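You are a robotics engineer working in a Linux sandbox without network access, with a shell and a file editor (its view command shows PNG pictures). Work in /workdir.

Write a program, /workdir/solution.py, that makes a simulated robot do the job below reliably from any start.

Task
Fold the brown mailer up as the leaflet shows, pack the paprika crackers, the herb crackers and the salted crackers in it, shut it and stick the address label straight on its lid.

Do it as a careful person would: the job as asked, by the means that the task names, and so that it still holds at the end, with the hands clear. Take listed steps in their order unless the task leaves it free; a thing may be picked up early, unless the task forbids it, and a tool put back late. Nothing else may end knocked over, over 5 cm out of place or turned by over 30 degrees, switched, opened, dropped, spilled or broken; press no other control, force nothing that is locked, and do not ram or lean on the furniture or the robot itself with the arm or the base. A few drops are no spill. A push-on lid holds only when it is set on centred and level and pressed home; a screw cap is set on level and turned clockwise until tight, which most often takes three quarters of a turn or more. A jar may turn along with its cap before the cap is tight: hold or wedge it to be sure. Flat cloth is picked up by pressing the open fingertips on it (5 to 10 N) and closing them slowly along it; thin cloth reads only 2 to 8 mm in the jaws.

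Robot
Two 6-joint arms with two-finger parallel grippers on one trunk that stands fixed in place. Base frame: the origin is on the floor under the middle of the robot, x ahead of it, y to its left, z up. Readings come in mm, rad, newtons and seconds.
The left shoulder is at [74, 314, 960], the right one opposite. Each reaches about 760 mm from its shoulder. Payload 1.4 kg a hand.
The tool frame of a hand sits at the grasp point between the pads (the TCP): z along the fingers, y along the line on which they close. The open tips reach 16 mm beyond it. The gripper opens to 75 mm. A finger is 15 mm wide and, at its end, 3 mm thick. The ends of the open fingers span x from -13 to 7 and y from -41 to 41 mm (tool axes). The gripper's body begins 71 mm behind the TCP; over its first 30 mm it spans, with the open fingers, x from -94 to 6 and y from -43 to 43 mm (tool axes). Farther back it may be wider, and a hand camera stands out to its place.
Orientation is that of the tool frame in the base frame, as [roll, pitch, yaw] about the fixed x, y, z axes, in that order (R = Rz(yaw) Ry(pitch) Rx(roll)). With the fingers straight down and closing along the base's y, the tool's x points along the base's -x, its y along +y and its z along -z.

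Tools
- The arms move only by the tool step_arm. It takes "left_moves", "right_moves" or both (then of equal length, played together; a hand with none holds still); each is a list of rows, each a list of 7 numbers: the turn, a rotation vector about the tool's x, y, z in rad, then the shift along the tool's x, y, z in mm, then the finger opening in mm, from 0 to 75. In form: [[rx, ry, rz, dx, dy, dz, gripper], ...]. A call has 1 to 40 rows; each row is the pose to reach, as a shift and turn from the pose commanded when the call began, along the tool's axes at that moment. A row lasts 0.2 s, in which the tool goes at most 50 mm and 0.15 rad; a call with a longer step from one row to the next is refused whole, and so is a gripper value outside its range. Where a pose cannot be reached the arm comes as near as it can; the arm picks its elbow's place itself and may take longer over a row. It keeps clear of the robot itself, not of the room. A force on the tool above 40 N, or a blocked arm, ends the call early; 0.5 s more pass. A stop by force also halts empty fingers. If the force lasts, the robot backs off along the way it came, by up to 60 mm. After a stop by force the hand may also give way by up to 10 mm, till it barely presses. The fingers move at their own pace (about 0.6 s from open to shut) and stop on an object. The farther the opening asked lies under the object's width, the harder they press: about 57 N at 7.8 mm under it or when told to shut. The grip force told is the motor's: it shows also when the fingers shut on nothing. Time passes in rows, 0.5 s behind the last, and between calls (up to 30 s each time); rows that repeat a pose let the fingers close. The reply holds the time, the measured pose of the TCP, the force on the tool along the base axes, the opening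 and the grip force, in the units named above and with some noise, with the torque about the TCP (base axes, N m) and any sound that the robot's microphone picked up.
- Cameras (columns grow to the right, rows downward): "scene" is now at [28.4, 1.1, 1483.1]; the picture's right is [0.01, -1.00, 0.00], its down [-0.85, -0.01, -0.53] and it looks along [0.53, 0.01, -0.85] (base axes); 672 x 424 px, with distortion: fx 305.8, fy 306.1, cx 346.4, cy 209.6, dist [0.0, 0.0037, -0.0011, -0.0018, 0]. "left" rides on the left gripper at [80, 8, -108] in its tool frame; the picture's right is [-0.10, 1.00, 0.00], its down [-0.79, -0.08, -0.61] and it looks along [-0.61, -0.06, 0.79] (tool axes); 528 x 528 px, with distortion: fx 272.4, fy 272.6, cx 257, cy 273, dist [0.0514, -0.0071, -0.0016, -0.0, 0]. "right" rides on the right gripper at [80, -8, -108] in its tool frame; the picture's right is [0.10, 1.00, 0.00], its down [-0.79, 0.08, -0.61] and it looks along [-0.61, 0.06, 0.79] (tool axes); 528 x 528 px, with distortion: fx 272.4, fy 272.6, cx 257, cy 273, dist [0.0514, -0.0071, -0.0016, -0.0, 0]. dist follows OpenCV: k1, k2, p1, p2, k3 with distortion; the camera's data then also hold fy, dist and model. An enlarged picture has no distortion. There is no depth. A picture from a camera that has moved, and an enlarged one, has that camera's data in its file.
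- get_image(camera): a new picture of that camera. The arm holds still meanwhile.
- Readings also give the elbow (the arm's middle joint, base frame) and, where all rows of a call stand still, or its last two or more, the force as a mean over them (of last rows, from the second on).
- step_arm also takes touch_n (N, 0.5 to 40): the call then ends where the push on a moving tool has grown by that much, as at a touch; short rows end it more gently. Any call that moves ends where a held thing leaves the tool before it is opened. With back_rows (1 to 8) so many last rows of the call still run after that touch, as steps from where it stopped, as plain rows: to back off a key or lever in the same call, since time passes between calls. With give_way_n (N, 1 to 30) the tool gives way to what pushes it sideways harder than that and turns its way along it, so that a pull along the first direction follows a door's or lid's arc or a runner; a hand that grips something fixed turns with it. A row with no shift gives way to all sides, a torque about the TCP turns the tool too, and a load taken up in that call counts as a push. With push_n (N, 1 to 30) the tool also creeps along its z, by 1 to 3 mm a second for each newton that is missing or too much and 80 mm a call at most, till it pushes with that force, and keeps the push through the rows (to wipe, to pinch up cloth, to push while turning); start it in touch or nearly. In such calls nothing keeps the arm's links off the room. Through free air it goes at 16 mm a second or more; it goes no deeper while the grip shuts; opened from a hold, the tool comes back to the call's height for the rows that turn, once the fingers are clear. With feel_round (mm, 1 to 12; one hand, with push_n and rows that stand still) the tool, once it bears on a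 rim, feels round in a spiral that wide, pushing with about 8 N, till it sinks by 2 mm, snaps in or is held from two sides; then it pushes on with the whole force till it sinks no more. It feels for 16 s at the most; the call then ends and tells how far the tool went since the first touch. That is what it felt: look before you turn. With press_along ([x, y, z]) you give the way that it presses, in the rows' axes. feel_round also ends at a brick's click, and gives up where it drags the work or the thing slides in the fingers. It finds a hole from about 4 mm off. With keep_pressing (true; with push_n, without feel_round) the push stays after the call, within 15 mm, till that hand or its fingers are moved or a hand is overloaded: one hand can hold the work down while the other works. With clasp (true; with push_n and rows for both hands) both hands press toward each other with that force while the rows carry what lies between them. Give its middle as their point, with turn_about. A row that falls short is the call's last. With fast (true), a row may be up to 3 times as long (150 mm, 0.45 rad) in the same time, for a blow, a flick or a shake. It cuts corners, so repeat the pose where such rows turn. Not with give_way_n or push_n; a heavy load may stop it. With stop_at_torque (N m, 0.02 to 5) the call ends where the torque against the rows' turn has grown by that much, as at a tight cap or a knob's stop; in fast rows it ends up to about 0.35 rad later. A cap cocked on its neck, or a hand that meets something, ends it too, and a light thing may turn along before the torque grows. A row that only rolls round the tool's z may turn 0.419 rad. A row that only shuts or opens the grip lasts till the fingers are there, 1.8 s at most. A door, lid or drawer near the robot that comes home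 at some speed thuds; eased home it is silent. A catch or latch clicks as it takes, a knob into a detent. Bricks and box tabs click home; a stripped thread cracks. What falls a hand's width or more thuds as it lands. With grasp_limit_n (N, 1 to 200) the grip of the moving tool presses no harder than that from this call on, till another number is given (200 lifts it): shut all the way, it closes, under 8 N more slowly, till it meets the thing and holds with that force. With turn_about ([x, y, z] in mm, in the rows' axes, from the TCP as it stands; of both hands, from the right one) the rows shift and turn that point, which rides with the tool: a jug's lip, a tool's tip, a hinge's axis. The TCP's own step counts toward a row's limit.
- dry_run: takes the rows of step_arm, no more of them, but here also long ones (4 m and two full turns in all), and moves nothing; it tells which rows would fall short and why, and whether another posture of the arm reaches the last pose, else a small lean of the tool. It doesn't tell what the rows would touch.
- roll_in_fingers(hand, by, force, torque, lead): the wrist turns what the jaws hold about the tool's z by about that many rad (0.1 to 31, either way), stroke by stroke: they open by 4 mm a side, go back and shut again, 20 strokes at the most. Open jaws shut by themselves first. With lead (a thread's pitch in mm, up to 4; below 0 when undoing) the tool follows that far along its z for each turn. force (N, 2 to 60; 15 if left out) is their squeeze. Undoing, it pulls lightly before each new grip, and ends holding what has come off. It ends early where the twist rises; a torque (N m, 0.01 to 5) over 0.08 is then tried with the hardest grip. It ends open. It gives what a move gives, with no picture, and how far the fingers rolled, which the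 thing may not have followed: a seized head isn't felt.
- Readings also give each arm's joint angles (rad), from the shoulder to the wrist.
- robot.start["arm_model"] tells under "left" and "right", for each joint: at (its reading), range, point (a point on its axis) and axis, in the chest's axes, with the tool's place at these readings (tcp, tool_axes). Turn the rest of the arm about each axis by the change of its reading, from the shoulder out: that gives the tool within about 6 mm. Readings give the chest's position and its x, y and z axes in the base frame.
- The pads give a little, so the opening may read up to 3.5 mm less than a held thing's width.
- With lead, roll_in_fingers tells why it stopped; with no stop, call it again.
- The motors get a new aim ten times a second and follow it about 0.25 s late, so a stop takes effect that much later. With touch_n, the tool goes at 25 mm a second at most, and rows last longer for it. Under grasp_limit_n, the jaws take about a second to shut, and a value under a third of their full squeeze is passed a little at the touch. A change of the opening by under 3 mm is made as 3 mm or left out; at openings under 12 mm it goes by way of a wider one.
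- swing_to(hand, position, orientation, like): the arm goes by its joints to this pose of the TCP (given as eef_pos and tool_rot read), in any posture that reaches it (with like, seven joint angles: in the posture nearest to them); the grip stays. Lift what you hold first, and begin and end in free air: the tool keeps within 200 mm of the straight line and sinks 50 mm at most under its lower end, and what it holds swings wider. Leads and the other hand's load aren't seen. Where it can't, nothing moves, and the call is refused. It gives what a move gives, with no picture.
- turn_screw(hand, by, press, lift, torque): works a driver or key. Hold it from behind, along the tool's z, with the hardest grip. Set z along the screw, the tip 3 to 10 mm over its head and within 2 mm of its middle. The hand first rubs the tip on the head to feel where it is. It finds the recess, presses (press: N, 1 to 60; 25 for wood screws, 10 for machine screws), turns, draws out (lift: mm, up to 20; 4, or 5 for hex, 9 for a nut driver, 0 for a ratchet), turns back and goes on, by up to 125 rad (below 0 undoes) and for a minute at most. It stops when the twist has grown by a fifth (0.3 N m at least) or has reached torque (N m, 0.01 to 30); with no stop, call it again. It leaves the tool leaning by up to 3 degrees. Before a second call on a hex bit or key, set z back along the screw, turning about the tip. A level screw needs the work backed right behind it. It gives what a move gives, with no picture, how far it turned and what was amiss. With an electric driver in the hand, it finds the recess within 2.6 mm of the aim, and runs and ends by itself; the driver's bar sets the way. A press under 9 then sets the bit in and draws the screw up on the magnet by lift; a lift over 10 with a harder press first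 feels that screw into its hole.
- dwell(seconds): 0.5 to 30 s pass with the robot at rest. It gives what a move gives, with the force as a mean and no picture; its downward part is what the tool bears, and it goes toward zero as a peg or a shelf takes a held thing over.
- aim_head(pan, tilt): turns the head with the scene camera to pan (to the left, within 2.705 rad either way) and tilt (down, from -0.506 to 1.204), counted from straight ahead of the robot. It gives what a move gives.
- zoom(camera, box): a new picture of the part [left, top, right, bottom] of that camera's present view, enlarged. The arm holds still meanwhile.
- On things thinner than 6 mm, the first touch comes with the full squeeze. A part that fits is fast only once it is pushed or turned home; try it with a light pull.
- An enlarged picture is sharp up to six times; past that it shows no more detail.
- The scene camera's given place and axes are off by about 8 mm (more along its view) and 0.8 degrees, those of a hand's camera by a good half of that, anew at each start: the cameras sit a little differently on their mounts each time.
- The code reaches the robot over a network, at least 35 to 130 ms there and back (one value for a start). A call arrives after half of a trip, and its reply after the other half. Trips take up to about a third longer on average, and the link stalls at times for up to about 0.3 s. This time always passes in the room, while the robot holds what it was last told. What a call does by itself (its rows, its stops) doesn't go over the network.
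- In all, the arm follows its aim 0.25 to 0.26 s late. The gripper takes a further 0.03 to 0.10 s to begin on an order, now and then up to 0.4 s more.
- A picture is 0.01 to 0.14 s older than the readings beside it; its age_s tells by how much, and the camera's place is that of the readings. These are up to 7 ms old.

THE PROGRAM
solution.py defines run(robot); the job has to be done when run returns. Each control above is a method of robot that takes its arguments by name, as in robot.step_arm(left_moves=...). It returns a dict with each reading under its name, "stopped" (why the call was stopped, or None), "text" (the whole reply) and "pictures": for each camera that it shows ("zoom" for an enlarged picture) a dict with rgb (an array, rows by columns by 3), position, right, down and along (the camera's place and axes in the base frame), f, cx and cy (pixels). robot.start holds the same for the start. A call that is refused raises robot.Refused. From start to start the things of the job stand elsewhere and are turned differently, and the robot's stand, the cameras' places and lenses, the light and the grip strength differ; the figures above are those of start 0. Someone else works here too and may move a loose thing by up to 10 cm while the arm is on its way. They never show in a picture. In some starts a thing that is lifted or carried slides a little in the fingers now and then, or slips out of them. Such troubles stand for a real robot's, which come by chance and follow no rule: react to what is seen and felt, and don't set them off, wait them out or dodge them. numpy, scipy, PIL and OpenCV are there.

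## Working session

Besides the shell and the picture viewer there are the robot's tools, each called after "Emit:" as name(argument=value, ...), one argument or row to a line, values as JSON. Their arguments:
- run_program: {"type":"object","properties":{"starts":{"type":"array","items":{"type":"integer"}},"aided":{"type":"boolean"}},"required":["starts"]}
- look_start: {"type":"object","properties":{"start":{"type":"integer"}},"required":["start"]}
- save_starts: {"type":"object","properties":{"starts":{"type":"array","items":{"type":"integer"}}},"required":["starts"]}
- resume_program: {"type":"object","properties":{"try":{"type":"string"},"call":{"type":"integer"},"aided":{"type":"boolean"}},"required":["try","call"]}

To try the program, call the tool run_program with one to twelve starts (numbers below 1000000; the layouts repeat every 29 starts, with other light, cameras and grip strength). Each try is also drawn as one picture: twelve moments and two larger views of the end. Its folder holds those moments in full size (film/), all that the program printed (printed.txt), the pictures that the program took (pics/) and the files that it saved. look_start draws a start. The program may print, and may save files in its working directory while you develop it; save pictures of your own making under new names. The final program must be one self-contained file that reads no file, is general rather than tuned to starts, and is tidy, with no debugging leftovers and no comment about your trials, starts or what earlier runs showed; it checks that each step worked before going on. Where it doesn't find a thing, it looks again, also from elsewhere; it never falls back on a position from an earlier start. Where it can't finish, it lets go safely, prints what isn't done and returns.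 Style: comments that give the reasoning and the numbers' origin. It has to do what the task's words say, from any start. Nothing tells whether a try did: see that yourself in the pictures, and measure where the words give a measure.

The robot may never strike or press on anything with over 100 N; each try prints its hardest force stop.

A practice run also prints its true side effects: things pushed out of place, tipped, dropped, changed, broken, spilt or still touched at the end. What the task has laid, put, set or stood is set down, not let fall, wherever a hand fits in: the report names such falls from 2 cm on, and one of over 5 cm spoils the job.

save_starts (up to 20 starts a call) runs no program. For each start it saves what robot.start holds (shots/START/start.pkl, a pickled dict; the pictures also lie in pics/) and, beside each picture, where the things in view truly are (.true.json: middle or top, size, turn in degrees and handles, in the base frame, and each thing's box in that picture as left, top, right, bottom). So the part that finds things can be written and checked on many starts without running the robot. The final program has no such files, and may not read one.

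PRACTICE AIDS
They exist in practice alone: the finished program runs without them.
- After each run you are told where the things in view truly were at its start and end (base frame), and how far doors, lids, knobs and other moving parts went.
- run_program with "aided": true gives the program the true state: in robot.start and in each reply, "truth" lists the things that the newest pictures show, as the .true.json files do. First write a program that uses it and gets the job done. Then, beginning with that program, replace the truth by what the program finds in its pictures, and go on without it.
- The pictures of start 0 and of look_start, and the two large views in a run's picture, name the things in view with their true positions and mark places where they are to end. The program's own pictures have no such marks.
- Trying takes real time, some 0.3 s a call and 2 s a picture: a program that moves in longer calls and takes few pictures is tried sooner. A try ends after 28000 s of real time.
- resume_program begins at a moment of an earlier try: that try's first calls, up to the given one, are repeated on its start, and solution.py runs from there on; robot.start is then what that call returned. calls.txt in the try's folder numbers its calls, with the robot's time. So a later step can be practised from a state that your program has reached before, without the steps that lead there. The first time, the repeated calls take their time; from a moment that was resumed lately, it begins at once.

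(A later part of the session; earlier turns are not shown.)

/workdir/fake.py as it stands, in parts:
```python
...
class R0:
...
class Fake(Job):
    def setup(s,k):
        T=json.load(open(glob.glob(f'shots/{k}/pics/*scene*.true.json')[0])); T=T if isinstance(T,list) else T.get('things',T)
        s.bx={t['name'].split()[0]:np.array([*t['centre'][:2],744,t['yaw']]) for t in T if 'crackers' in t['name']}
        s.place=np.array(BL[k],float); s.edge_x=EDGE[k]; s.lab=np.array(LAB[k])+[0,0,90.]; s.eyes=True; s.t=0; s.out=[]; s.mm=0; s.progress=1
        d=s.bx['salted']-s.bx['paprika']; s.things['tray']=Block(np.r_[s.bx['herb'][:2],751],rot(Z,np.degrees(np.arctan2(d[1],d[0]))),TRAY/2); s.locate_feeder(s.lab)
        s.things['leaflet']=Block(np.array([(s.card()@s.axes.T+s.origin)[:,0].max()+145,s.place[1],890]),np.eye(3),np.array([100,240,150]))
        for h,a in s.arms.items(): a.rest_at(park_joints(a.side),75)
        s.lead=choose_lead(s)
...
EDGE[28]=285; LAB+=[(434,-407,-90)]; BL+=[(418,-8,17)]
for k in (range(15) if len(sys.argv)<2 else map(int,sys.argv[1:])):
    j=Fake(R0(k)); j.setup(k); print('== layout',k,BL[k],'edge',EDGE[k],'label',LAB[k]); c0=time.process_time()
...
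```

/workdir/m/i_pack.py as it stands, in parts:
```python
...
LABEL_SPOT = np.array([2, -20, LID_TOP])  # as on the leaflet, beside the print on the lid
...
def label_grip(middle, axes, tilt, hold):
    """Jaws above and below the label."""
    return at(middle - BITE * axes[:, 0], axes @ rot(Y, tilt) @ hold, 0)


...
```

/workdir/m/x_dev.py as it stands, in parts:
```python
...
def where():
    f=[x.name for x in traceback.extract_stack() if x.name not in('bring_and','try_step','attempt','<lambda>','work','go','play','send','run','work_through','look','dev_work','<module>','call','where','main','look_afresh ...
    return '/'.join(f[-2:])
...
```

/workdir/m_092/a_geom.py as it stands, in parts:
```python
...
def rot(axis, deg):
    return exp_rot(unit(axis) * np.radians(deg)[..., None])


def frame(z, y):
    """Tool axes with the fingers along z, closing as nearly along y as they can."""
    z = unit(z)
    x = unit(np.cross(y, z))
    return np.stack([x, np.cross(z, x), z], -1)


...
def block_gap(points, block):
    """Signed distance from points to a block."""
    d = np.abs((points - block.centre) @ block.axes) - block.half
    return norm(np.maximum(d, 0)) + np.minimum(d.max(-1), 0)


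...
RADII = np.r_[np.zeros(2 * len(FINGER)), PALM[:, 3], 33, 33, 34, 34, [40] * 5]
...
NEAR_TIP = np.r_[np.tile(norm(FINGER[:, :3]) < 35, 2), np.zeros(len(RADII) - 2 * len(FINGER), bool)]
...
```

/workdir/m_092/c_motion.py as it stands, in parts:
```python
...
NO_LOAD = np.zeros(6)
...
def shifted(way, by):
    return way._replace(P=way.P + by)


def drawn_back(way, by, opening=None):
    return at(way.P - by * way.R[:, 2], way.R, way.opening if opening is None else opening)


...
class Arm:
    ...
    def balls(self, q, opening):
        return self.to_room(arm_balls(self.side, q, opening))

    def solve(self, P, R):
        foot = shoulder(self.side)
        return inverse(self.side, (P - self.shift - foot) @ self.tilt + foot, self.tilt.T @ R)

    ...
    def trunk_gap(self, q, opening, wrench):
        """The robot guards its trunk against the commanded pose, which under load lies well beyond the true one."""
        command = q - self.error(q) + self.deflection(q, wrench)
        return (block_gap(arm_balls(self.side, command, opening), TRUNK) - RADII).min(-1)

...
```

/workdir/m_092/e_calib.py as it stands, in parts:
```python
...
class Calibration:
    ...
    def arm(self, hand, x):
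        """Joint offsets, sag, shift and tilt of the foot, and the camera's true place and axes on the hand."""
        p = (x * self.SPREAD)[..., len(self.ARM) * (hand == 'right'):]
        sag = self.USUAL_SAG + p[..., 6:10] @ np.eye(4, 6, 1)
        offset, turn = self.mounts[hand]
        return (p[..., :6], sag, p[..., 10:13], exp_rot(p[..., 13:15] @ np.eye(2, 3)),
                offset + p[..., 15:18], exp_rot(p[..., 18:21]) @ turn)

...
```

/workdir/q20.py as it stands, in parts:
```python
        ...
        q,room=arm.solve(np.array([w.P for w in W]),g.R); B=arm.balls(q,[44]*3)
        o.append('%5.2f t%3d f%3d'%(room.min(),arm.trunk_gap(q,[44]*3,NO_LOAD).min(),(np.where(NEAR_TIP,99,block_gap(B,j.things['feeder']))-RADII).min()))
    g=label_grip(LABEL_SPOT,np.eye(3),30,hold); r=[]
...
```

```bash
cd /workdir; cat m/k_job.py; cat m/x_dev.py
```

```text
# ------------------------------------------------------------------ the job

BOXES = ('paprika', 'herb', 'salted')
HEAD_TILT = 1.03  # rad; shows the table from its edge to the leaflet


class Job(Hands):
    """The hands, and what the cameras have told about the room and the mailer."""

    def __init__(self, robot):
        super().__init__(robot)
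        self.scene = None  # the scene camera's whole picture, as last taken
        self.scene_shift, self.scene_turn, self.eyes = np.zeros(3), np.eye(3), None  # calibrated
        self.lead = 'left'  # the hand that begins
        self.rolled, self.packed = set(), {}
        self.tucked = self.closed = self.labelled = False
        self.label_hold = LABEL_HOLDS[0]
        self.progress = 0  # how many steps are done

    def corrected(self, picture):
        view = View(picture)
        view.P, view.R = view.P + self.scene_shift, self.scene_turn @ view.R
        return view

    def overview(self):
        self.scene = self.corrected(self.robot.get_image(camera='scene')['pictures']['scene'])
        return self.scene

    def zoom_on(self, points, margin=0):
        """An enlarged scene picture that shows these points of the room."""
        pixels = self.scene.project(np.vstack([points + shift for shift in grid((-margin, margin), (-margin, margin), 0)]))
        size = self.scene.size
        half = size * np.clip((np.ptp(pixels, axis=0) / size).max(), 1 / 6, 1) / 2  # sharp up to six times
        middle = np.clip((pixels.min(0) + pixels.max(0)) / 2, half, size - half)
        box = np.r_[middle - half, middle + half].tolist()
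        return self.corrected(self.robot.zoom(camera='scene', box=box)['pictures']['zoom'])

    def find_blank(self):
        for pan in (0, 0.35, -0.35):
            self.robot.aim_head(pan=pan, tilt=HEAD_TILT)
            place = find_blank(self.overview(), self.table_z)
            if place is not None:
                return place
        raise Trouble('the flat mailer is not to be seen')

    def survey(self):
        """Find everything, and calibrate the arms and cameras on the blank."""
        for hand in sorted(SIDE, key=lambda hand: -SIDE[hand] * self.reply[hand + '_eef_pos'][1]):
            self.swing(hand, park_joints(SIDE[hand]))
        self.scene_shift, self.scene_turn = np.zeros(3), np.eye(3)
        self.place = self.find_blank()
        self.find_things()
        before = self.zoom_on(self.card() @ self.axes.T + self.origin, 35)
        mounts = {hand: camera_mount(self.robot.start, hand) for hand in SIDE}
        shots, drags = {hand: [] for hand in SIDE}, {hand: [] for hand in SIDE}
        for hand in SIDE:
            for q in viewpoints(self, hand, View(self.robot.start['pictures'][hand]), mounts[hand], 11):
                rows = self.transit_rows(hand, self.waypoint(hand, q, 75))
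                self.play({hand: rows + rows[-1:]})
                shots[hand].append(View(self.robot.get_image(camera=hand)['pictures'][hand]))
                drags[hand].append(rows[-1].drag)
            self.move(hand)
        after = find_blank(self.overview(), self.table_z)
        if after is None or norm(after - self.place) > 8:
            raise Trouble('the blank was moved during the calibration')
        fit = Calibration(self.place, mounts, before, shots, {hand: np.array(drags[hand]) for hand in SIDE})
        if not fit.solve():
            raise Trouble('the calibration does not fit')
        self.scene_shift, self.scene_turn, self.place, self.table_z = fit.room(fit.x)
        for hand, arm in self.arms.items():
            arm.offset, arm.sag, arm.shift, arm.tilt = fit.arm(hand, fit.x)[:4]
            arm.rest_at(arm.row.command, arm.row.opening)
        self.overview()
        self.find_things()
        self.lead = choose_lead(self)
        self.eyes = {hand: fit.arm(hand, fit.x)[4:] for hand in SIDE}

    def find_things(self):
        """The table's edge, and the obstacles on it. The leaflet stands at least 50 mm behind the blank."""
        edge_x = find_table_edge(self.scene, self.table_z)
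        if edge_x is None:
            raise Trouble("the table's edge is not to be seen")
        self.edge_x = edge_x
        behind = (self.card() @ self.axes.T + self.origin)[:, 0].max() + 45
        self.things['leaflet'] = Block(np.array([behind + 100, self.place[1], self.table_z + 150]), np.eye(3),
                                       np.array([100, 240, 150]))
        self.locate_tray()
        self.locate_feeder(find_feeder(self.scene, self.table_z, self.edge_x))

    def locate_tray(self):
        place = find_tray(self.scene, self.table_z, self.edge_x)
        if place is not None:
            self.things['tray'] = Block(np.array([*place[:2], self.table_z + TRAY[2] / 2]), rot(Z, place[2]), TRAY / 2)

    def locate_feeder(self, label):
        if label is not None:
            axes, length = rot(Z, label[2]), LABEL[0] / 2 + FEEDER_BEHIND + FEEDER[0] / 2
            centre = np.array([*label[:2], self.table_z + FEEDER[2] / 2]) + axes[:, 0] * (length - LABEL[0]) / 2
            self.things['feeder'] = Block(centre, axes, np.array([length, *FEEDER[1:]]) / 2)

    @property
    def belief(self):
        return np.r_[self.place, list(self.angles.values())]

    def sight_of(self, state, margin=35):
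        card = card_points(dict(zip(PANELS, state[3:])))
        return Sight(self.zoom_on(card @ rot(Z, state[2]).T + [*state[:2], self.table_z], margin), self)

    def loose_panels(self):
        """A rolled side fixes its own panels and both walls."""
        return [name for name in ORDER[1:] if not any(
            name in ('front', 'back') or name.startswith(side) and 'wing' not in name for side in self.rolled)]

    def look(self, *doubtful):
        """Update the mailer's place and folds; the doubtful folds may well be other than thought."""
        trust = {name: 12 if name in doubtful else 60 for name in ['base'] * ('base' in doubtful) + self.loose_panels()}
        sight = self.sight_of(self.belief)
        state = sight.fit(self.belief, trust)
        for margin in (130, 400):
            if sight.share_seen(state) > 0.78:
                break
            # It is not where it was thought: search ever more of the table, with the largest panel at any angle.
            wide, name = self.sight_of(self.belief, margin), 'lid' if self.rolled else 'back'
            states = self.belief[None]
            for _ in range(2):
                states = wide.search(states[0], name, np.r_[self.angles[name], 0:91:10])
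                states = states[np.argsort(-wide.scores(states))]
            states = np.array([state] + [wide.fit(guess, trust) for guess in states[:2]])
            state = states[wide.scores(states).argmax()]
            sight = self.sight_of(state)
            state = sight.fit(state, trust)
        if sight.share_seen(state) < 0.6:
            raise Trouble('the mailer is not to be made out')
        self.place = state[:3]
        self.angles.update(zip(PANELS, state[3:]))

    def look_afresh(self):
        self.look(*ORDER[1:])

    def stays_put(self):
        """Whether the mailer is still where it was last seen; an arm may hide much of it."""
        sight = self.sight_of(self.belief)
        state = sight.refine(self.belief, self.loose_panels(), (20, 12, 6, 3))
        return np.abs(state[:3] - self.place).max() < 6 and sight.share_seen(state) > 0.5

    def expect_grip(self, hand, low=1.3, high=4.5):
        if not low < self.width(hand) < high:
            raise Trouble(f'the {hand} hand has not got what it should hold')

    def expect_at(self, hand, within):
        if self.miss(hand) > within:
            raise Trouble(f'the {hand} hand has not got where it should be')

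    def hears_click(self):
        """Whether something has clicked since this was last asked."""
        heard, self.heard = self.heard, ''
        return 'click' in heard

    def find_box(self, name, packed=False):
        """x, y, height of the underside and turn of a cracker box, or None. It is sought first where it should be."""
        tray = self.things.get('tray')
        areas = [(self.place[:2], (100, 115))] * packed + ([(tray.centre[:2], (170, 170))] if tray else [])
        areas += [((self.edge_x + x, y), (150, 170)) for x in (120, 360) for y in (300, 60, 540, -180)]
        for middle, half in areas:
            view = self.zoom_on(np.r_[middle, self.table_z][None], max(half))
            place = find_crackers(view, name, self.table_z + TRAY[2], self.edge_x, middle=middle, half=half)
            if place is not None:
                on_tray = tray and block_gap(np.r_[place[:2], tray.centre[2]], tray) < 0
                inside = (np.abs((place - self.place) @ self.axes)[:2] < (WALL_X, SIDE_Y)).all()
                floor = TRAY[2] - CRACKERS[2] if on_tray else CARD * inside
                return np.array([*place[:2], self.table_z + floor, place[2]])
        return None

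    def hand_view(self, hand):
        view = View(self.robot.get_image(camera=hand)['pictures'][hand])
        P, R = self.arms[hand].pose(self.true_joints(hand))
        view.P, view.R = P + R @ self.eyes[hand][0], R @ self.eyes[hand][1]
        return view

    def find_box_below(self, name, box):
        """The box again, from the hand that hovers over it. If no camera sees it, the hand itself hides it."""
        place = find_crackers(self.hand_view(PACKER), name, box[2] + CRACKERS[2], self.edge_x, middle=box, half=(80, 80))
        if place is not None:
            return np.array([*place[:2], box[2], place[2]])
        seen = self.find_box(name)
        return box if seen is None or norm(seen[:2] - box[:2]) < 25 else seen

    def check_packed(self):
        """A box that is seen to lie away from its slot would be in the lid's way; it has to be packed anew."""
        self.look()
        for name, slot in list(self.packed.items()):
            box = self.find_box(name, packed=True)
            if box is not None:
                x, y, _ = (box[:3] - self.origin) @ self.axes
                if abs(x - 4) > 14 or abs(y - slot) > 16 or abs(sin(box[3] - self.place[2])) > sin(18):
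                    del self.packed[name]

    def slits_show(self):
        """From the head, a half-open lid has nearly the outline of a shut one. But only beside a shut one
        a slit runs all along either side wall; it is under a third as bright as the lid."""
        view = self.zoom_on(self.card() @ self.axes.T + self.origin, 35)
        x, y = np.mgrid[-45:46:5, 76:94:0.5]
        points = np.stack([np.dstack([x, s * y, np.full_like(x, LID_TOP)]) for s in SIDE.values()])
        light = np.stack([sample(view.logs().mean(-1), view.project(side @ self.axes.T + self.origin)) for side in points])
        darker = light[..., y[0] < 83].min(-1) - light[..., y[0] > 85].min(-1)
        return np.percentile(darker, 20, axis=1).min() > 0.5

    def find_label(self):
        rough = find_feeder(self.overview(), self.table_z, self.edge_x)
        if rough is not None:
            height = self.table_z + FEEDER[2]
            view = self.zoom_on(np.r_[rough[:2], height][None], 70)
            place, share = fit_rectangle(view, view.logs().mean(-1), rough, LABEL, height * Z)
            if share > 0.6:
                self.locate_feeder(place)
                return place
        raise Trouble('the label is not to be seen')

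    def label_ahead(self, hand, place):
        """Whether the hand's own camera sees the label at this place; from the head, the hand hides it."""
        view = self.hand_view(hand)
        seen, share = fit_rectangle(view, view.logs().mean(-1), place, LABEL, (self.table_z + FEEDER[2]) * Z)
        return share > 0.4 and norm(seen[:2] - place[:2]) < 6

    def label_in_jaws(self, hand):
        """How far the label sits from where the jaws took it: along, across, and turned."""
        way, axes = self.waypoint(hand, self.true_joints(hand), 0), self.axes @ rot(Y, LABEL_TILT + 1)
        middle = self.origin + self.axes @ way.P + (BITE - 12) * axes[:, 0]  # it droops, and so looks 12 mm nearer
        view = self.zoom_on(middle[None], 90)
        place, share = fit_rectangle(view, view.logs().min(-1), np.zeros(3), LABEL, middle, axes, 14)
        return place if share > 0.4 else None

    def find_label_on_lid(self):
        spot = self.origin + self.axes @ LABEL_SPOT
        view = self.zoom_on(spot[None], 80)
        place, share = fit_rectangle(view, view.logs().min(-1), np.r_[spot[:2], self.place[2]], LABEL, spot[2] * Z, reach=15)
        inside = cover(centred(*LABEL - 10)) @ rot(Z, place[2]).T + [*place[:2], spot[2]]
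        red, _, blue = sample(view.logs(), view.project(inside[None]))[0].T
        return place if share > 0.5 and np.median(red - blue) < 0.35 else None  # the card's is about 0.65

    def release(self):
        for hand in SIDE:
            if self.holds[hand]:
                let_go(self, hand, 40, 70)
                self.move(hand)

    def back_off(self, hand):
        """Unload the hand, open jaws that may hold something, and leave along the fingers' line or else upward."""
        arm, width = self.arms[hand], self.width(hand)
        opening = min(75, width + 24) if width > 1.3 else arm.row.opening
        for ways in ([at()], [at(opening=opening)] * 3):
            with suppress(Trouble):
                self.go({hand: ways})
        try:
            self.go({hand: [drawn_back(self.aim(hand), 70)]}, 20)
        except Trouble:
            self.go({hand: [shifted(self.aim(hand), 70 * Z)]}, 20)

    def recover(self):
        """Back the working hand off, then the one that holds the mailer; park both and look at what there is."""
        for hand in sorted(SIDE, key=lambda hand: bool(self.holds[hand])):
            arm = self.arms[hand]
            if arm.burden and arm.burden.name in BOXES and not BOX_WIDTH[0] < self.width(hand) < BOX_WIDTH[1]:
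                arm.burden = None
            with suppress(Trouble):
                if self.holds[hand] == 'lid and wing':
                    (drop_lid if self.angles['lid'] > 15 else leave_lid)(self, hand)
                elif not arm.burden and not arm.parked:
                    self.back_off(hand)
                self.move(hand)
            self.holds[hand] = None
        self.angles['base'] = 0
        self.park()
        self.look_afresh()

    def finish(self):
        """Leave the hands empty and clear; what is still carried goes back to where it was taken."""
        for hand, arm in self.arms.items():
            if arm.burden:
                way = self.waypoint(hand, arm.burden.taken_at, 0)
                self.move(hand, shifted(way, 60 * Z))
                self.go({hand: [way]}, 10)
                arm.burden = None
                let_go(self, hand, 62, 70)
        self.release()
        self.park()

    def first_steps(self, slack=0):
        """The leaflet's steps: name, work, and how to tell that it is done. Nothing holds these first folds but their
        creases. Within a step, the sides are taken in the order that needs the fewest handovers."""
< truncated lines 291-299 >
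...   steps += [(f'fold the {hand} ears in', partial(fold_ears, hand=hand),
                   min(a[hand + ' front ear'], a[hand + ' back ear']) > EAR_IN - slack) for hand in (one, two)]
        raised = sum(flap_up(self, hand, slack) for hand in SIDE)
        return steps + [(f'raise side wall {k + 1}', raise_flap, raised > k) for k in range(2)]

    def steps(self):
        a, steps = self.angles, self.first_steps()
        steps += [(f'roll side wall {k + 1} over', roll_side, len(self.rolled) > k) for k in range(2)]
        steps += [(f'pack cracker box {k + 1}', pack_one, len(self.packed) > k) for k in range(len(BOXES))]
        flaps = self.tucked and a['tuck'] > 38 and min(a['left wing'], a['right wing']) > 75
        return steps + [("fold the lid's flaps", prepare_lid, flaps), ('shut the lid', shut, self.closed),
                        ('stick the label on', put_label_on, self.labelled)]


def attempt(name, work, *args):
    """Whatever goes wrong, the program has to go on, if only to let go safely."""
    try:
        work(*args)
    except Exception as trouble:
        print(f'{name}: {trouble}')
        return False
    return True


def try_step(job, k):
    name, work, _ = job.steps()[k]
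    if not attempt(name, work, job):
        attempt('back off', job.recover)
    return job.steps()[k][2]


def work_through(job, tries=4):
    left = tries
    while left and job.progress < len(job.steps()):
        if try_step(job, job.progress):
            job.progress, left = job.progress + 1, tries
            continue
        left -= 1
        for k in range(min(job.progress, len(job.first_steps()))):  # an earlier fold may have come undone
            if left and not job.first_steps(SLACK)[k][2]:
                try_step(job, k)
    attempt('clear the hands', job.finish)


def run(robot):
    job = Job(robot)
    work_through(job)
    undone = [name for name, _, _ in job.steps()[job.progress:]]
    print('Not done: ' + ', '.join(undone) if undone else 'The mailer is packed, shut and labelled.')
import pickle, sys, time, traceback, os
LOG=open('log.txt','w')
np.set_printoptions(precision=1,suppress=True,linewidth=200)
def log(*a): print(*a,file=LOG,flush=True)
NAMES={'front wall':'front','back wall':'back','lid':'lid','tuck flap':'tuck'}
for _h in SIDE: NAMES.update({f'{_h} {a}':f'{_h} {b}' for a,b in (('outer wall','outer'),('wall top','top'),('inner wall','inner'),('front ear','front ear'),('back ear','back ear'),('lid wing','wing'))})
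def short(k): return ''.join(w[0] for w in k.split()) if ' ' in k else k[0].upper()
class Spy:
    def __init__(s,r): s.r=r; s.start=r.start; s.Refused=r.Refused; s.n=0; s.T={}; s.fresh={}; s.age={}; s.note(r.start)
    def note(s,rep):
        s.fresh={t['name']:t for t in rep.get('truth',[])}; s.T.update(s.fresh); s.age.update(dict.fromkeys(s.fresh,s.n))
    def __getattr__(s,name):
        f=getattr(s.r,name)
        def call(**k):
            s.n+=1; rep=f(**k); s.note(rep); return rep
        return call
def where():
    f=[x.name for x in traceback.extract_stack() if x.name not in('bring_and','try_step','attempt','<lambda>','work','go','play','send','run','work_through','look','dev_work','<module>','call','where','main','look_afresh')]
    return '/'.join(f[-2:])
class DevJob(Job):
    gauge=None; shown=None; looks=0
    def true_state(s,T=None):
        T=s.robot.T if T is None else T; m=T.get('brown mailer'); pl=None
        if m and s.gauge is not None:
            t0,c0=s.gauge; p=np.array([*m['centre'][:2],m['yaw']+90.]); pl=np.r_[c0[:2]+rot(Z,c0[2]-t0[2])[:2,:2]@(p-t0)[:2],(p[2]+c0[2]-t0[2]+90)%180-90]
        return pl,{'base':float(m['tilt']) if m and m['tilt']>12 else 0.}|{NAMES[k[13:]]:float(t['now']) for k,t in T.items() if k[13:] in NAMES and 'now' in t}
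    def changes(s):
        if s.gauge is None: return ''
        pl,a=s.true_state(); o=[]; s.shown=s.shown or {}
        for k,v in a.items():
            if abs(v-s.shown.get(k,0))>2.5: s.shown[k]=v; o.append('%s=%d'%(short(k),v))
        d=np.r_[((pl-s.place)[:2])@s.axes[:2,:2],pl[2]-s.place[2],s.robot.T['brown mailer']['tilt']]
        if np.abs(d-s.shown.get('d',0)).max()>1.9: s.shown['d']=d; o.append('off(%d,%d,%d) tilt %d'%tuple(np.round(d)))
        for k,t in s.robot.T.items():
            if 'mailer' not in k and 'centre' in t:
                v=np.r_[t['centre'],t.get('yaw',0),t.get('tilt',0)]
                k=k+' '
                if k in s.shown and np.abs(v-s.shown[k]).max()>2.5:
                    m=s.robot.T['brown mailer']; l=rot(Z,m['yaw']+90).T@(v[:3]-[*m['centre'][:2],740]); o.append('%s(%d,%d,%d|%d,%d)'%(k.split()[0][:5],*l,(v[3]-m['yaw']+180)%180-90,v[4])); s.shown[k]=v
                s.shown.setdefault(k,v)
        return ' '.join(o)
    def send(s,rows,options):
        hs=list(rows); n=len(rows[hs[0]]); h0=len(s.heard)
        try: return super().send(rows,options)
        finally:
            o=[]
            for h in hs:
                w=s.waypoint(h,s.true_joints(h),0); a=s.aim(h); F=s.axes.T@s.reply[h+'_ft_force']
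                o.append('%s(%d,%d,%d) e(%d,%d,%d) F(%d,%d,%d) w%.1f'%(h[0].upper(),*np.round(a.P),*np.round(w.P-a.P),*np.round(F),s.width(h)))
            if s.gauge is not None: log('%d %.0fs %s x%d'%(s.robot.n,s.reply['time'],where(),n),*o,s.changes(),s.heard[h0:],'STOP '+s.reply['stopped'][:90] if s.reply['stopped'] else '',*[k for k in s.reply if 'out of reach' in k])
    def carry(s,hand,place,way=None): log('carry',hand,s.place,'->',np.array(place)); super().carry(hand,place,way)
    def survey(s):
        key='/workdir/cache/%d_%d_%d.pkl'%tuple(np.round(s.robot.start['left_eef_pos'])+np.round(s.robot.start['right_eef_pos']))
        key=key.replace('.pkl','_%d.pkl'%int(s.robot.start['pictures']['scene']['f']*10))
        if CFG.get('cache') and os.path.exists(key):
            for hand in sorted(SIDE, key=lambda hand: -SIDE[hand] * s.reply[hand + '_eef_pos'][1]): s.swing(hand,park_joints(SIDE[hand]))
            s.robot.aim_head(pan=0,tilt=HEAD_TILT); rows={h:a.row for h,a in s.arms.items()}; rep=s.reply
            s.restore(pickle.load(open(key,'rb'))); s.reply=rep; s.overview()
            for h,a in s.arms.items(): a.rest_at(rows[h].command,75)
            s.lead=choose_lead(s)
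        else:
            super().survey(); pickle.dump(s.state(),open('survey.pkl','wb')); open('key.txt','w').write(key)
        m=s.robot.T.get('brown mailer')
        if m: s.gauge=np.array([*m['centre'][:2],m['yaw']+90.]),s.place.copy(); log('gauge',*s.gauge,'table',s.table_z,s.edge_x,{k:b.centre for k,b in s.things.items()})
    def state(s):
        d={k:v for k,v in s.__dict__.items() if k not in('robot','arms','reply','things','scene')}
        d['arms']={h:{k:(tuple(v) if k=='row' else v) for k,v in a.__dict__.items()} for h,a in s.arms.items()}
        for a in d['arms'].values(): a['burden']=tuple(a['burden']) if a['burden'] else None
        d['things']={k:tuple(b) for k,b in s.things.items()}; d['reply']={k:v for k,v in s.reply.items() if k not in('pictures','truth')}
        d['scene']=dict(s.scene.__dict__,rgb=None) if s.scene else None
        return pickle.loads(pickle.dumps(d))
    def restore(s,d):
        d=pickle.loads(pickle.dumps(d))
        for h,a in d.pop('arms').items(): s.arms[h].__dict__.update(a,row=Row(*a['row']),burden=Burden(*a['burden']) if a['burden'] else None)
        s.things={k:Block(*b) for k,b in d.pop('things').items()}; sc=d.pop('scene'); s.scene=View.__new__(View); s.scene.__dict__.update(sc); s.__dict__.update(d); s.angles={'base':0,**s.angles}
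    def zoom_on(s,*a,**k):
        v=super().zoom_on(*a,**k); s.zooms=None; DevJob.last=v; return v
    def record(s,kind,before,view,**more):
        with open('data.pkl','ab') as f: pickle.dump(dict(kind=kind,n=s.robot.n,where=where(),state=before,view=dict(view.__dict__),true=s.true_state(),fresh=s.true_state(s.robot.fresh),T=dict(s.robot.T),age=dict(s.robot.age),**more),f)
    def hand_view(s,hand):
        v=DevJob.hv=super().hand_view(hand); s.record('hand',s.state(),v,hand=hand); return v
    def label_in_jaws(s,hand):
        p=super().label_in_jaws(hand); s.record('low',s.state(),DevJob.last); log(s.robot.n,'INJAWS',p); return p
    def label_ahead(s,hand,place):
        x=super().label_ahead(hand,place); v=DevJob.hv; seen,share=fit_rectangle(v,v.logs().mean(-1),place,LABEL,(s.table_z+FEEDER[2])*Z); log(s.robot.n,'AHEAD',x,seen-place,'%.2f'%share); return x
    def slits_show(s):
        x=super().slits_show(); log(s.robot.n,'SLITS',x); return x
    def sight_of(s,*a):
        x=super().sight_of(*a); s.sights=getattr(s,'sights',0)+1; f=x.share_seen
        def share(st): s.share=f(st); s.seen=st; return s.share
        x.share_seen=share; return x
    def stays_put(s):
        x=super().stays_put(); s.record('stays',s.state(),DevJob.last); log(s.robot.n,'STAYS',where(),x,s.seen[:3]-s.place,'%.2f'%s.share); return x
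    def find_box(s,name,packed=False):
        b=super().find_box(name,packed); t=[t for k,t in s.robot.T.items() if k.startswith(name)]; s.record('box',s.state(),DevJob.last,name=name)
        log(s.robot.n,'BOX',name,packed,None if b is None else np.r_[(b[:3]-s.origin)@s.axes,b[3]-s.place[2]],'err',None if b is None or not t else np.r_[b[:2]-t[0]['centre'][:2],(b[3]-t[0]['yaw']+90)%180-90]); return b
    def find_label_on_lid(s):
        p=super().find_label_on_lid(); s.record('label',s.state(),DevJob.last); log(s.robot.n,'LABEL',None if p is None else np.r_[((p-s.place)@s.axes)[:2],p[2]-s.place[2]]); return p
    def look(s,*doubtful):
        before=s.state()
        if CFG.get('truth'):
            s.zoom_on(s.card()@s.axes.T+s.origin,35); pl,a=s.true_state()[0],s.true_state({k:t for k,t in s.robot.T.items() if s.robot.age.get(k,0)>=s.robot.n-(2 if NAMES.get(k[13:]) in doubtful else 0)})[1]; s.record('look',before,DevJob.last,doubtful=doubtful)
            log(s.robot.n,'LOOK',where(),'place err',pl-s.place,' '.join('%s %d>%d'%(short(k),s.angles[k],v) for k,v in a.items() if abs(v-s.angles[k])>5),'unseen',*[short(k) for k in s.angles if k not in a])
            s.place=pl; s.angles.update(a)
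        else:
            c=time.process_time(); s.sights=0
            try: super().look(*doubtful)
            finally:
                s.record('look',before,DevJob.last,doubtful=doubtful,got=(s.place.copy(),dict(s.angles))); pl,a=s.true_state()
                if pl is not None: log(s.robot.n,'LOOK',where(),'%.1fs sh%.2f'%(time.process_time()-c,s.share),'WIDE'*(s.sights>1),'moved',s.place-before['place'],'err',s.place-pl,' '.join('%s %d>%d(%d)'%(short(k),before['angles'][k],s.angles[k],v) for k,v in a.items() if abs(v-s.angles[k])>4 or k in doubtful))
                else: log(s.robot.n,'LOOK',where(),'moved',s.place-before['place'],' '.join('%s %d>%d'%(short(k),before['angles'][k],v) for k,v in s.angles.items() if abs(v-before['angles'][k])>5 or k in doubtful))
    def steps(s):
        out=super().steps()
        def wrap(name,work,done):
            def dev_work(job):
                log('=====',name,'call',job.robot.n,'t %.0f'%job.reply['time'],'wall %.0f'%(time.time()-T0),job.place)
                with open('check.pkl','ab') as f: pickle.dump((job.robot.n,name,job.state(),dict(job.robot.T)),f)
                if name==CFG.get('until') or time.time()-T0>CFG.get('wall',1e9): raise Quit(name)
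                try: work(job)
                except Exception as t:
                    if not isinstance(t,Trouble): log(traceback.format_exc())
                    log('TROUBLE',name,t); job.troubles=getattr(job,'troubles',0)+1
                    if job.eyes: job.record('trouble',job.state(),job.zoom_on(job.card()@job.axes.T+job.origin,90))
                    if job.troubles>CFG.get('troubles',99): raise Quit(f'{name}: {t}')
                    raise
            return name,dev_work,done
        return [wrap(*x) for x in out]
class Quit(BaseException): pass
def loads(path):
    with open(path,'rb') as f:
        while True:
            try: yield pickle.load(f)
            except EOFError: return
def run(robot):
    global T0,JOB; T0=time.time(); spy=Spy(robot); JOB=job=DevJob(spy)
    for folder,call in CFG.get('resume',()):
        for n,name,d,T in loads(f'/workdir/runs/{folder}/check.pkl'):
            if n==call and abs(d['reply']['time']-robot.start.get('time',d['reply']['time']))<CFG.get('dt',3) and job.eyes is None: job.restore(d); spy.n=n; spy.T=dict(T,**spy.T); log('resumed',folder,n,name,robot.start.get('time'),d['reply']['time'])
    try: work_through(job,CFG.get('tries',4)); print('left:',[x[0] for x in job.steps()[job.progress:]][:1],'t %.0f wall %.0f'%(job.reply['time'],time.time()-T0))
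    except Quit as q: print('quit at',q,'t %.0f wall %.0f'%(job.reply['time'],time.time()-T0))
    except Exception: log(traceback.format_exc()); print(traceback.format_exc()[-400:])

_best=best_place
def best_place(job,work,places=None):
    c=time.process_time(); x=_best(job,work,places)
    if x[1]>60: log('  cost %.0f'%x[1],x[0],'%.1fs'%(time.process_time()-c))
    return x


def sabotage(name,tag,when=lambda job:True):
    f=globals()[name]
    def g(job,*a,**k):
        f(job,*a,**k)
        if isinstance(job,Job) and CFG.get('sab') and tag not in job.__dict__.setdefault('sabbed',[]) and when(job,*a):
            mine=CFG['sab'][int(abs(job.robot.start['left_eef_pos'][0])*10)%len(CFG['sab'])]
            if tag in mine: job.sabbed.append(tag); log('SABOTAGE',tag); raise Trouble('sabotage '+tag)
    globals()[name]=g
def _sab_grip(job,hand,low=1.3,high=4.5):
    tag='r%d'%(len(job.rolled)+1)
    if (low,high)==(5,24) and CFG.get('sab') and tag not in job.__dict__.setdefault('sabbed',[]) and tag in CFG['sab'][int(abs(job.robot.start['left_eef_pos'][0])*10)%len(CFG['sab'])]:
        job.sabbed.append(tag); log('SABOTAGE',tag); raise Trouble('sabotage '+tag)
    Job.expect_grip(job,hand,low,high)
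DevJob.expect_grip=_sab_grip
sabotage('twist_flap','w',lambda job,h,flap,*a:flap=='right wing')
sabotage('leave_lid','t',lambda job,h:True)
if CFG.get('peel'):
    def _peel_steps(s):
        def test(job):
            job.angles.update(dict.fromkeys(PANELS,0.)); DevJob.look=lambda *a:None
            job.place=np.array([425.,-10,6]); DevJob.stays_put=lambda s:True; DevJob.card=lambda s:np.zeros((1,3))
            peel_label(job); log('HOLD',[np.allclose(h,job.label_hold) for h in LABEL_HOLDS].index(True))
            grip=label_grip(LABEL_SPOT,np.eye(3),LABEL_TILT,job.label_hold); job.move('right',shifted(grip,[5,0,75])); job.go({'right':[shifted(grip,[8,0,48])]},8)
            job.label_in_jaws('right'); t=[t for k,t in job.robot.T.items() if k.startswith('addr')][0]
            log('TRUE',(np.array(t['centre'])-job.origin)@job.axes,t['yaw']-job.place[2],t['tilt']); raise Quit('peel')
        return [('survey the table',type(s).survey,s.eyes is not None),('peel',test,False)]
    Job.steps=_peel_steps
```

```bash
cd /workdir; cat m/j_track.py
```

```text
# ------------------------------------------------------------------ following the mailer

# A state of the mailer is its place (x, y, turn) followed by the angles of its panels.
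ORDER = list(PANELS)
PARENT = [ORDER.index(panel.parent or 'base') for panel in PANELS.values()]
OUTLINES = [np.pad(panel.outline, ((0, 0), (0, 1))) for panel in PANELS.values()]
PANEL_MAP = np.full((600, 600), -1, np.int8)  # which panel lies at each millimetre of the blank, counted from -300
for index, outline in enumerate(OUTLINES):
    cv2.fillPoly(PANEL_MAP, [np.round(outline[:, 1::-1] + 300).astype(np.int32)], index)
# From, to and step of the angles at which panels are sought; a step moves their far end by some 5 mm.
FOLDS = {'base': (0, 50, 1.5), 'front': (0, 106, 4), 'back': (0, 95, 1.5), 'lid': (-10, 93, 2), 'tuck': (-10, 116, 4),
         'ear': (0, 111, 4), 'outer': (0, 95, 3), 'top': (0, 95, 5), 'inner': (0, 111, 5), 'wing': (-15, 176, 5)}


def panel_at(points):
    cells = np.clip(points + 300.5, 0, 599).astype(np.int16)
    return PANEL_MAP[cells[..., 0], cells[..., 1]]


def make_rims():
    """Points on the panels' edges: the point, its outward normal, its panel, and whether it lies on a crease."""
    rims = []
    for index, panel in enumerate(PANELS.values()):
        for P, out in zip(*edge_points(panel.outline, 6)):
            beyond = panel_at(P + 1.5 * out)
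            if index and (beyond <= index or PARENT[beyond] != index):  # a crease belongs to the outer panel
                rims.append((P, out, index, beyond == PARENT[index]))
    return [np.array(column) for column in zip(*rims)]


EDGE, EDGE_NORMAL, EDGE_PANEL, ON_CREASE = make_rims()


def hanging_on(index):
    """A panel and all that turn with it."""
    found = [index]
    for k in range(index + 1, len(ORDER)):
        found += [k] * (PARENT[k] in found)
    return found


class Sight:
    """A picture of the scene camera's, and how well states of the mailer fit it."""

    def __init__(self, view, hands):
        self.view, self.table_z = view, hands.table_z
        logs = view.logs()
        # The table is the brightest thing; the card's red exceeds its blue by 0.65 more than the table's does.
        brown, weakest = logs[..., 0] - logs[..., 2], logs.min(-1)
        card = np.clip((brown - np.median(brown[weakest > np.percentile(weakest, 80)]) - 0.36) / 0.2, -1, 1)
        # Nothing is known where an arm may hide the card, or where the shelf under the table has its colour.
        arms = np.zeros(card.shape, np.uint8)
        for hand, arm in hands.arms.items():
            balls = arm.balls(hands.true_joints(hand), hands.width(hand))
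            depths = (balls - view.P) @ view.R[:, 2]
            for pixel, radius in zip(view.project(balls), (RADII + 22) * view.focal[0] / depths):
                cv2.circle(arms, tuple(np.clip(pixel, -9999, 9999).astype(int).tolist()), int(radius), 1, -1)
        hidden = cv2.morphologyEx(arms * (card < 0), cv2.MORPH_OPEN, np.ones((4, 4)))
        hidden = cv2.dilate(hidden, np.ones((7, 7)))
        floor = np.array(rectangle(hands.edge_x - 150, hands.edge_x - 5, -700, 700))
        below = cv2.fillPoly(np.zeros_like(arms), [view.project(np.c_[floor, [self.table_z] * 4]).astype(np.int32)], 1)
        self.card = np.where(hidden | below, np.nan, card).astype(np.float32)
        self.coarse = cv2.resize(np.nan_to_num(self.card), None, fx=0.25, fy=0.25, interpolation=cv2.INTER_AREA)
        # The squared slopes of the brightness tell how much of an edge there is in any direction.
        dy, dx = np.gradient(logs.mean(-1))
        self.slopes = cv2.GaussianBlur(np.dstack([dx * dx, 2 * dx * dy, dy * dy]), (0, 0), 1.0)
        self.slopes[np.isnan(self.card)] = np.nan

    def poses(self, states):
        """Turn and shift of each panel in the room, for each of the states."""
        poses = folded(dict(zip(ORDER, states.T[3:]))).values()
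        turn = rot(Z, states[:, 2])[:, None]
        origin = np.c_[states[:, :2], np.full(len(states), self.table_z)][:, None]
        return turn @ np.stack([R for R, _ in poses], 1), origin + apply(turn, np.stack([t for _, t in poses], 1))

    def edges(self, states, chosen):
        """Of the chosen edge points: pixel, normal, how far the card's thickness reaches, length (all in pixels),
        and what lies just beyond them: nothing (0), more card (1), or card in front (2)."""
        R, t = self.poses(states)
        Re, view = R[:, EDGE_PANEL[chosen]], self.view
        P = apply(Re, EDGE[chosen]) + t[:, EDGE_PANEL[chosen]]
        pixels, outward = view.project(P), apply(Re, EDGE_NORMAL[chosen])
        along = view.project(P + np.cross(Re[..., 2], outward)) - pixels
        out = unit(along[..., ::-1] * [-1, 1] + 1e-9)
        out *= np.sign(((view.project(P + outward) - pixels) * out).sum(-1) + 1e-9)[..., None]
        scale = view.focal[0] / ((P - view.P) @ view.R[:, 2])
        cut = np.abs(((view.project(P + Re[..., 2]) - pixels) * out).sum(-1))
        thick = CARD / 2 * np.where(ON_CREASE[chosen], scale, cut)
        # Follow the line of sight that passes 2.5 mm outside the edge, in each panel's own frame.
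        ray = (P + 2.5 * out @ view.R[:, :2].T - view.P).astype(np.float32)[:, None] @ R.astype(np.float32)
        eye = ((view.P - t)[..., None, :] @ R).astype(np.float32)
        share = -eye[..., 2] / (ray[..., 2] + 1e-6)
        met = panel_at(eye[..., :2] + share[..., None] * ray[..., :2]) == np.arange(len(ORDER))[:, None]
        nearest = np.where(met, share, 9).min(1)
        return pixels, out, thick, 6 * norm(along), (nearest < 9) + 1 * (nearest < 0.9965)

    def evidence(self, pixels, out, thick, beyond, width):
        """From 0 to 1: an outline shows as the end of the card's colour, an edge over more card as any sharp line."""
        inside, outside = (sample(self.card, pixels + (thick + k)[..., None] * out) for k in (-width, width))
        squares = np.stack([out[..., 0] ** 2, out[..., 0] * out[..., 1], out[..., 1] ** 2], -1)
        sharp = np.sqrt(np.abs((sample(self.slopes, pixels) * squares).sum(-1)))
        return np.select([beyond == 0, beyond == 1], [(inside - outside) / 2, sharp / (sharp + 0.05)], np.nan)

    def silhouettes(self, states):
        R, t = self.poses(states)
        corners = [np.round(self.view.project(outline @ transposed(R[:, k]) + t[:, k, None]) * 4 - 6).astype(np.int32)
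                   for k, outline in enumerate(OUTLINES)]
        masks = np.zeros((len(states),) + self.coarse.shape, np.uint8)
        for k, mask in enumerate(masks):
            for outline in corners:
                cv2.fillPoly(mask, [outline[k]], 1, shift=4)
        return masks

    def scores(self, states, panels=None):
        """Card-coloured area that the states cover, plus the length of these panels' edges that show.
        If all panels count, edges that fall on one line share what that line is worth."""
        chosen = slice(None) if panels is None else np.isin(EDGE_PANEL, panels)
        pixels, out, thick, length, beyond = self.edges(states, chosen)
        shown = self.evidence(pixels, out, thick, beyond, 3) - np.where(ON_CREASE[chosen], 0.25, 0.4)
        if panels is None:
            apart = pixels[:, None] - pixels[:, :, None]
            across = np.abs((apart * out[:, :, None]).sum(-1))
            same = (across < 5) & (norm(apart) ** 2 - across ** 2 < length[:, None] ** 2 / 4) & (shown > 0)[:, None]
            shown /= np.maximum(1, (same & (np.abs(out @ transposed(out)) > 0.9)).sum(-1) * (shown > 0))
        return (self.silhouettes(states) * self.coarse).sum((1, 2)) * 0.6 + np.nansum(shown * length, 1)

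    def scan(self, state, name, belief, trust):
        """Try one panel at all its angles; to leave the believed one, it has to score more by `trust`."""
        index = ORDER.index(name)
        angles = np.r_[state[3 + index], np.arange(*FOLDS[name.split()[-1]])]
        states = np.tile(state, (len(angles), 1))
        states[:, 3 + index] = angles
        doubt = trust * np.minimum(1, np.abs(angles - belief) / 25)
        rough = self.scores(states, hanging_on(index)) - doubt
        peaks = (rough >= np.roll(rough, 1)) & (rough >= np.roll(rough, -1)) & (rough > rough[0] - 80)
        best = [0] + [k for k in np.argsort(-rough) if peaks[k] and abs(angles[k] - angles[0]) > 3][:3]
        return states[best[np.argmax(self.scores(states[best]) - doubt[best])]] if best[1:] else state

    def fit(self, belief, trust):
        """`trust` tells for the panels that can move how much their believed angle counts."""
        tried = [self.refine(belief, trust, (20, 12, 6, 3))]
        # Scans at a wrong place mislead, so the second round begins at the believed angles again.
        for afresh in (False, True, False):
            state = before = np.r_[tried[-1][:3], belief[3:]] if afresh else tried[-1]
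            for name in trust:
                state = self.scan(state, name, belief[3 + ORDER.index(name)], trust[name])
            if not afresh and (state == before).all():
                break
            tried.append(self.refine(state, trust, (12, 6, 3)))
        doubt = np.minimum(1, np.abs(tried - belief)[:, 3:] / 25) @ [trust.get(name, 0) for name in ORDER]
        return tried[np.argmax(self.scores(np.array(tried)) - doubt)]

    def refine(self, state, loose, reaches):
        """Pull the visible edges onto those found near them; the `loose` panels may be some degrees off."""
        start, spread = state, np.r_[8, 8, 4, [6 if name in loose else 1 for name in ORDER]]
        for reach in reaches:
            pixels, out, thick, _, beyond = (value[0] for value in self.edges(state[None], slice(None)))
            steps = np.arange(-reach - 1, reach + 1.01, 0.5)
            seen = self.evidence(pixels[:, None] + steps[:, None] * out[:, None], out[:, None], thick[:, None],
                                 beyond[:, None], 1.5)
            best = np.argmax(np.nan_to_num(seen) * np.exp(-0.5 * (steps / reach / 1.5) ** 2), 1)
            peak = seen[np.arange(len(seen)), best]
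            found = (peak > np.where(ON_CREASE, 0.3, 0.4)) & (np.abs(steps[best]) <= reach)
            near = np.maximum(0, np.nan_to_num(seen - 0.8 * peak[:, None])) * (np.abs(steps - steps[best, None]) <= 3)
            target = (pixels + out * ((near @ steps) / (near.sum(1) + 1e-9))[:, None])[found]
            weight = np.where(beyond == 0, 1, np.where(ON_CREASE, 0.3, 0.6))[found]

            def misses(x):
                R, t = self.poses(state + x)
                there = self.view.project(apply(R[:, EDGE_PANEL[found]], EDGE[found]) + t[:, EDGE_PANEL[found]])
                return np.c_[((there - target) * out[found]).sum(-1) * weight, 5 * (state + x - start) / spread]
            state = state + newton_step(misses, len(state), reach / 3, len(state))[0]
        return state

    def share_seen(self, state):
        """How much of the outline that is in view lies on the card's edge."""
        pixels, out, thick, length, beyond = self.edges(state[None], slice(None))
        seen = self.evidence(pixels, out, thick, beyond, 3)
        counted = (beyond == 0) & np.isfinite(seen)
        return length[counted & (seen > 0.4)].sum() / (length[counted].sum() + 30)

    def search(self, state, name, angles):
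        """From far off: for each of these angles of one panel, the state at the place that fits best."""
        height, width = self.coarse.shape
        image = np.pad(self.coarse, ((height // 2,) * 2, (width // 2,) * 2))
        P, view, found = np.r_[state[:2], self.table_z + 20], self.view, []
        for angle in angles:
            states = state + np.arange(-48, 49, 4)[:, None] * (np.arange(len(state)) == 2)
            states[:, 3 + ORDER.index(name)] = angle
            peaks = [cv2.minMaxLoc(cv2.matchTemplate(image, mask.astype(np.float32), cv2.TM_CCORR))
                     for mask in self.silhouettes(states)]
            best = np.argmax([peak[1] for peak in peaks])
            pixel = view.project(P) + 4 * np.subtract(peaks[best][3], (width // 2, height // 2))
            ray = view.R @ np.r_[(pixel - view.middle) / view.focal, 1]
            found.append(np.r_[(view.P + ray * (P[2] - view.P[2]) / ray[2])[:2], states[best, 2:]])
        return np.array(found)
```

```bash
cd /workdir; cat > q21.py <<'E'
import sys; sys.argv=['x']; src=open('fake.py').read(); exec(src[:src.index('for k in (range(15)')])
j=Fake(R0(27)); j.setup(27); arm=j.arms['right']
for cam in (1,):
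  for swing in (0,10,20,30,40,50):
    hold=rot(Z,swing)@frame(X,cam*Z); o=[]
    for tilt in (50,55,60,65,70,75):
        g=label_grip(np.array([281,-518,815.]),rot(Z,6),tilt,hold); W=[g,drawn_back(g,45),shifted(g,[-5,0,90])]
        q,room=arm.solve(np.array([w.P for w in W]),g.R); B=arm.balls(q,[44]*3)
        o.append('%5.2f t%3d f%3d'%(room.min(),arm.trunk_gap(q,[44]*3,NO_LOAD).min(),(np.where(NEAR_TIP,99,block_gap(B,j.things['feeder']))-RADII).min()))
    g=label_grip(LABEL_SPOT,np.eye(3),30,hold); r=[]
    for pl in ((410,-64,-5),(410,-64,15),(420,-18,0)):
        q,room=arm.solve(np.r_[pl[:2],740]+rot(Z,pl[2])@g.P,rot(Z,pl[2])@g.R); r.append('%.2f'%room)
    print('%2d %3d'%(cam,swing),' | '.join(o),' lid',*r)
E
python3 q21.py; grep -n "TRUNK\b" m/a_geom.py m/b_mailer.py; sed -n 1,80p m/a_geom.py | head -5; ls shots | tr '\n' ' '
```

```text
 1   0  0.75 t -4 f 26 |  0.74 t  4 f 26 |  0.70 t 12 f 27 |  0.66 t 16 f 27 |  0.62 t 21 f 28 |  0.58 t 28 f 29  lid -0.11 0.26 -0.06
 1  10  0.55 t -3 f 22 |  0.53 t  4 f 22 |  0.50 t 13 f 22 |  0.47 t 18 f 23 |  0.44 t 23 f 24 |  0.40 t 29 f 24  lid 0.05 0.22 0.08
 1  20  0.32 t  0 f 18 |  0.31 t  5 f 18 |  0.29 t 13 f 18 |  0.27 t 20 f 18 |  0.25 t 24 f 19 |  0.22 t 30 f 19  lid 0.12 0.21 0.17
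 1  30  0.09 t  3 f 12 |  0.09 t  7 f 12 |  0.08 t 15 f 13 |  0.07 t 21 f 13 |  0.06 t 26 f 14 |  0.03 t 31 f 15  lid -0.03 0.27 0.13
 1  40 -0.14 t  1 f  7 | -0.13 t  7 f  8 | -0.13 t 16 f  8 | -0.13 t 24 f  8 | -0.14 t 29 f  9 | -0.16 t 33 f  9  lid -0.10 0.37 0.07
 1  50 -0.38 t  7 f  4 | -0.37 t 12 f  5 | -0.36 t 18 f  5 | -0.36 t 24 f  5 | -0.37 t 31 f  5 | -0.39 t 36 f  3  lid -0.10 0.51 0.05
m/a_geom.py:128:TRUNK = Block(np.array([0, 0, 500.0]), np.eye(3), np.array([166, 700, 360.0]))  # the arms refuse to enter it
"""Fold the brown mailer, pack the three cracker boxes, shut it and label it.

The arms are soft and their readings are a few degrees off, so the program first
calibrates both arms and all cameras against the flat blank, whose shape it knows.
From then on it follows the mailer by fitting a folding model to enlarged scene
0 1 10 11 12 13 14 2 27 28 3 4 5 6 7 8 9 
```

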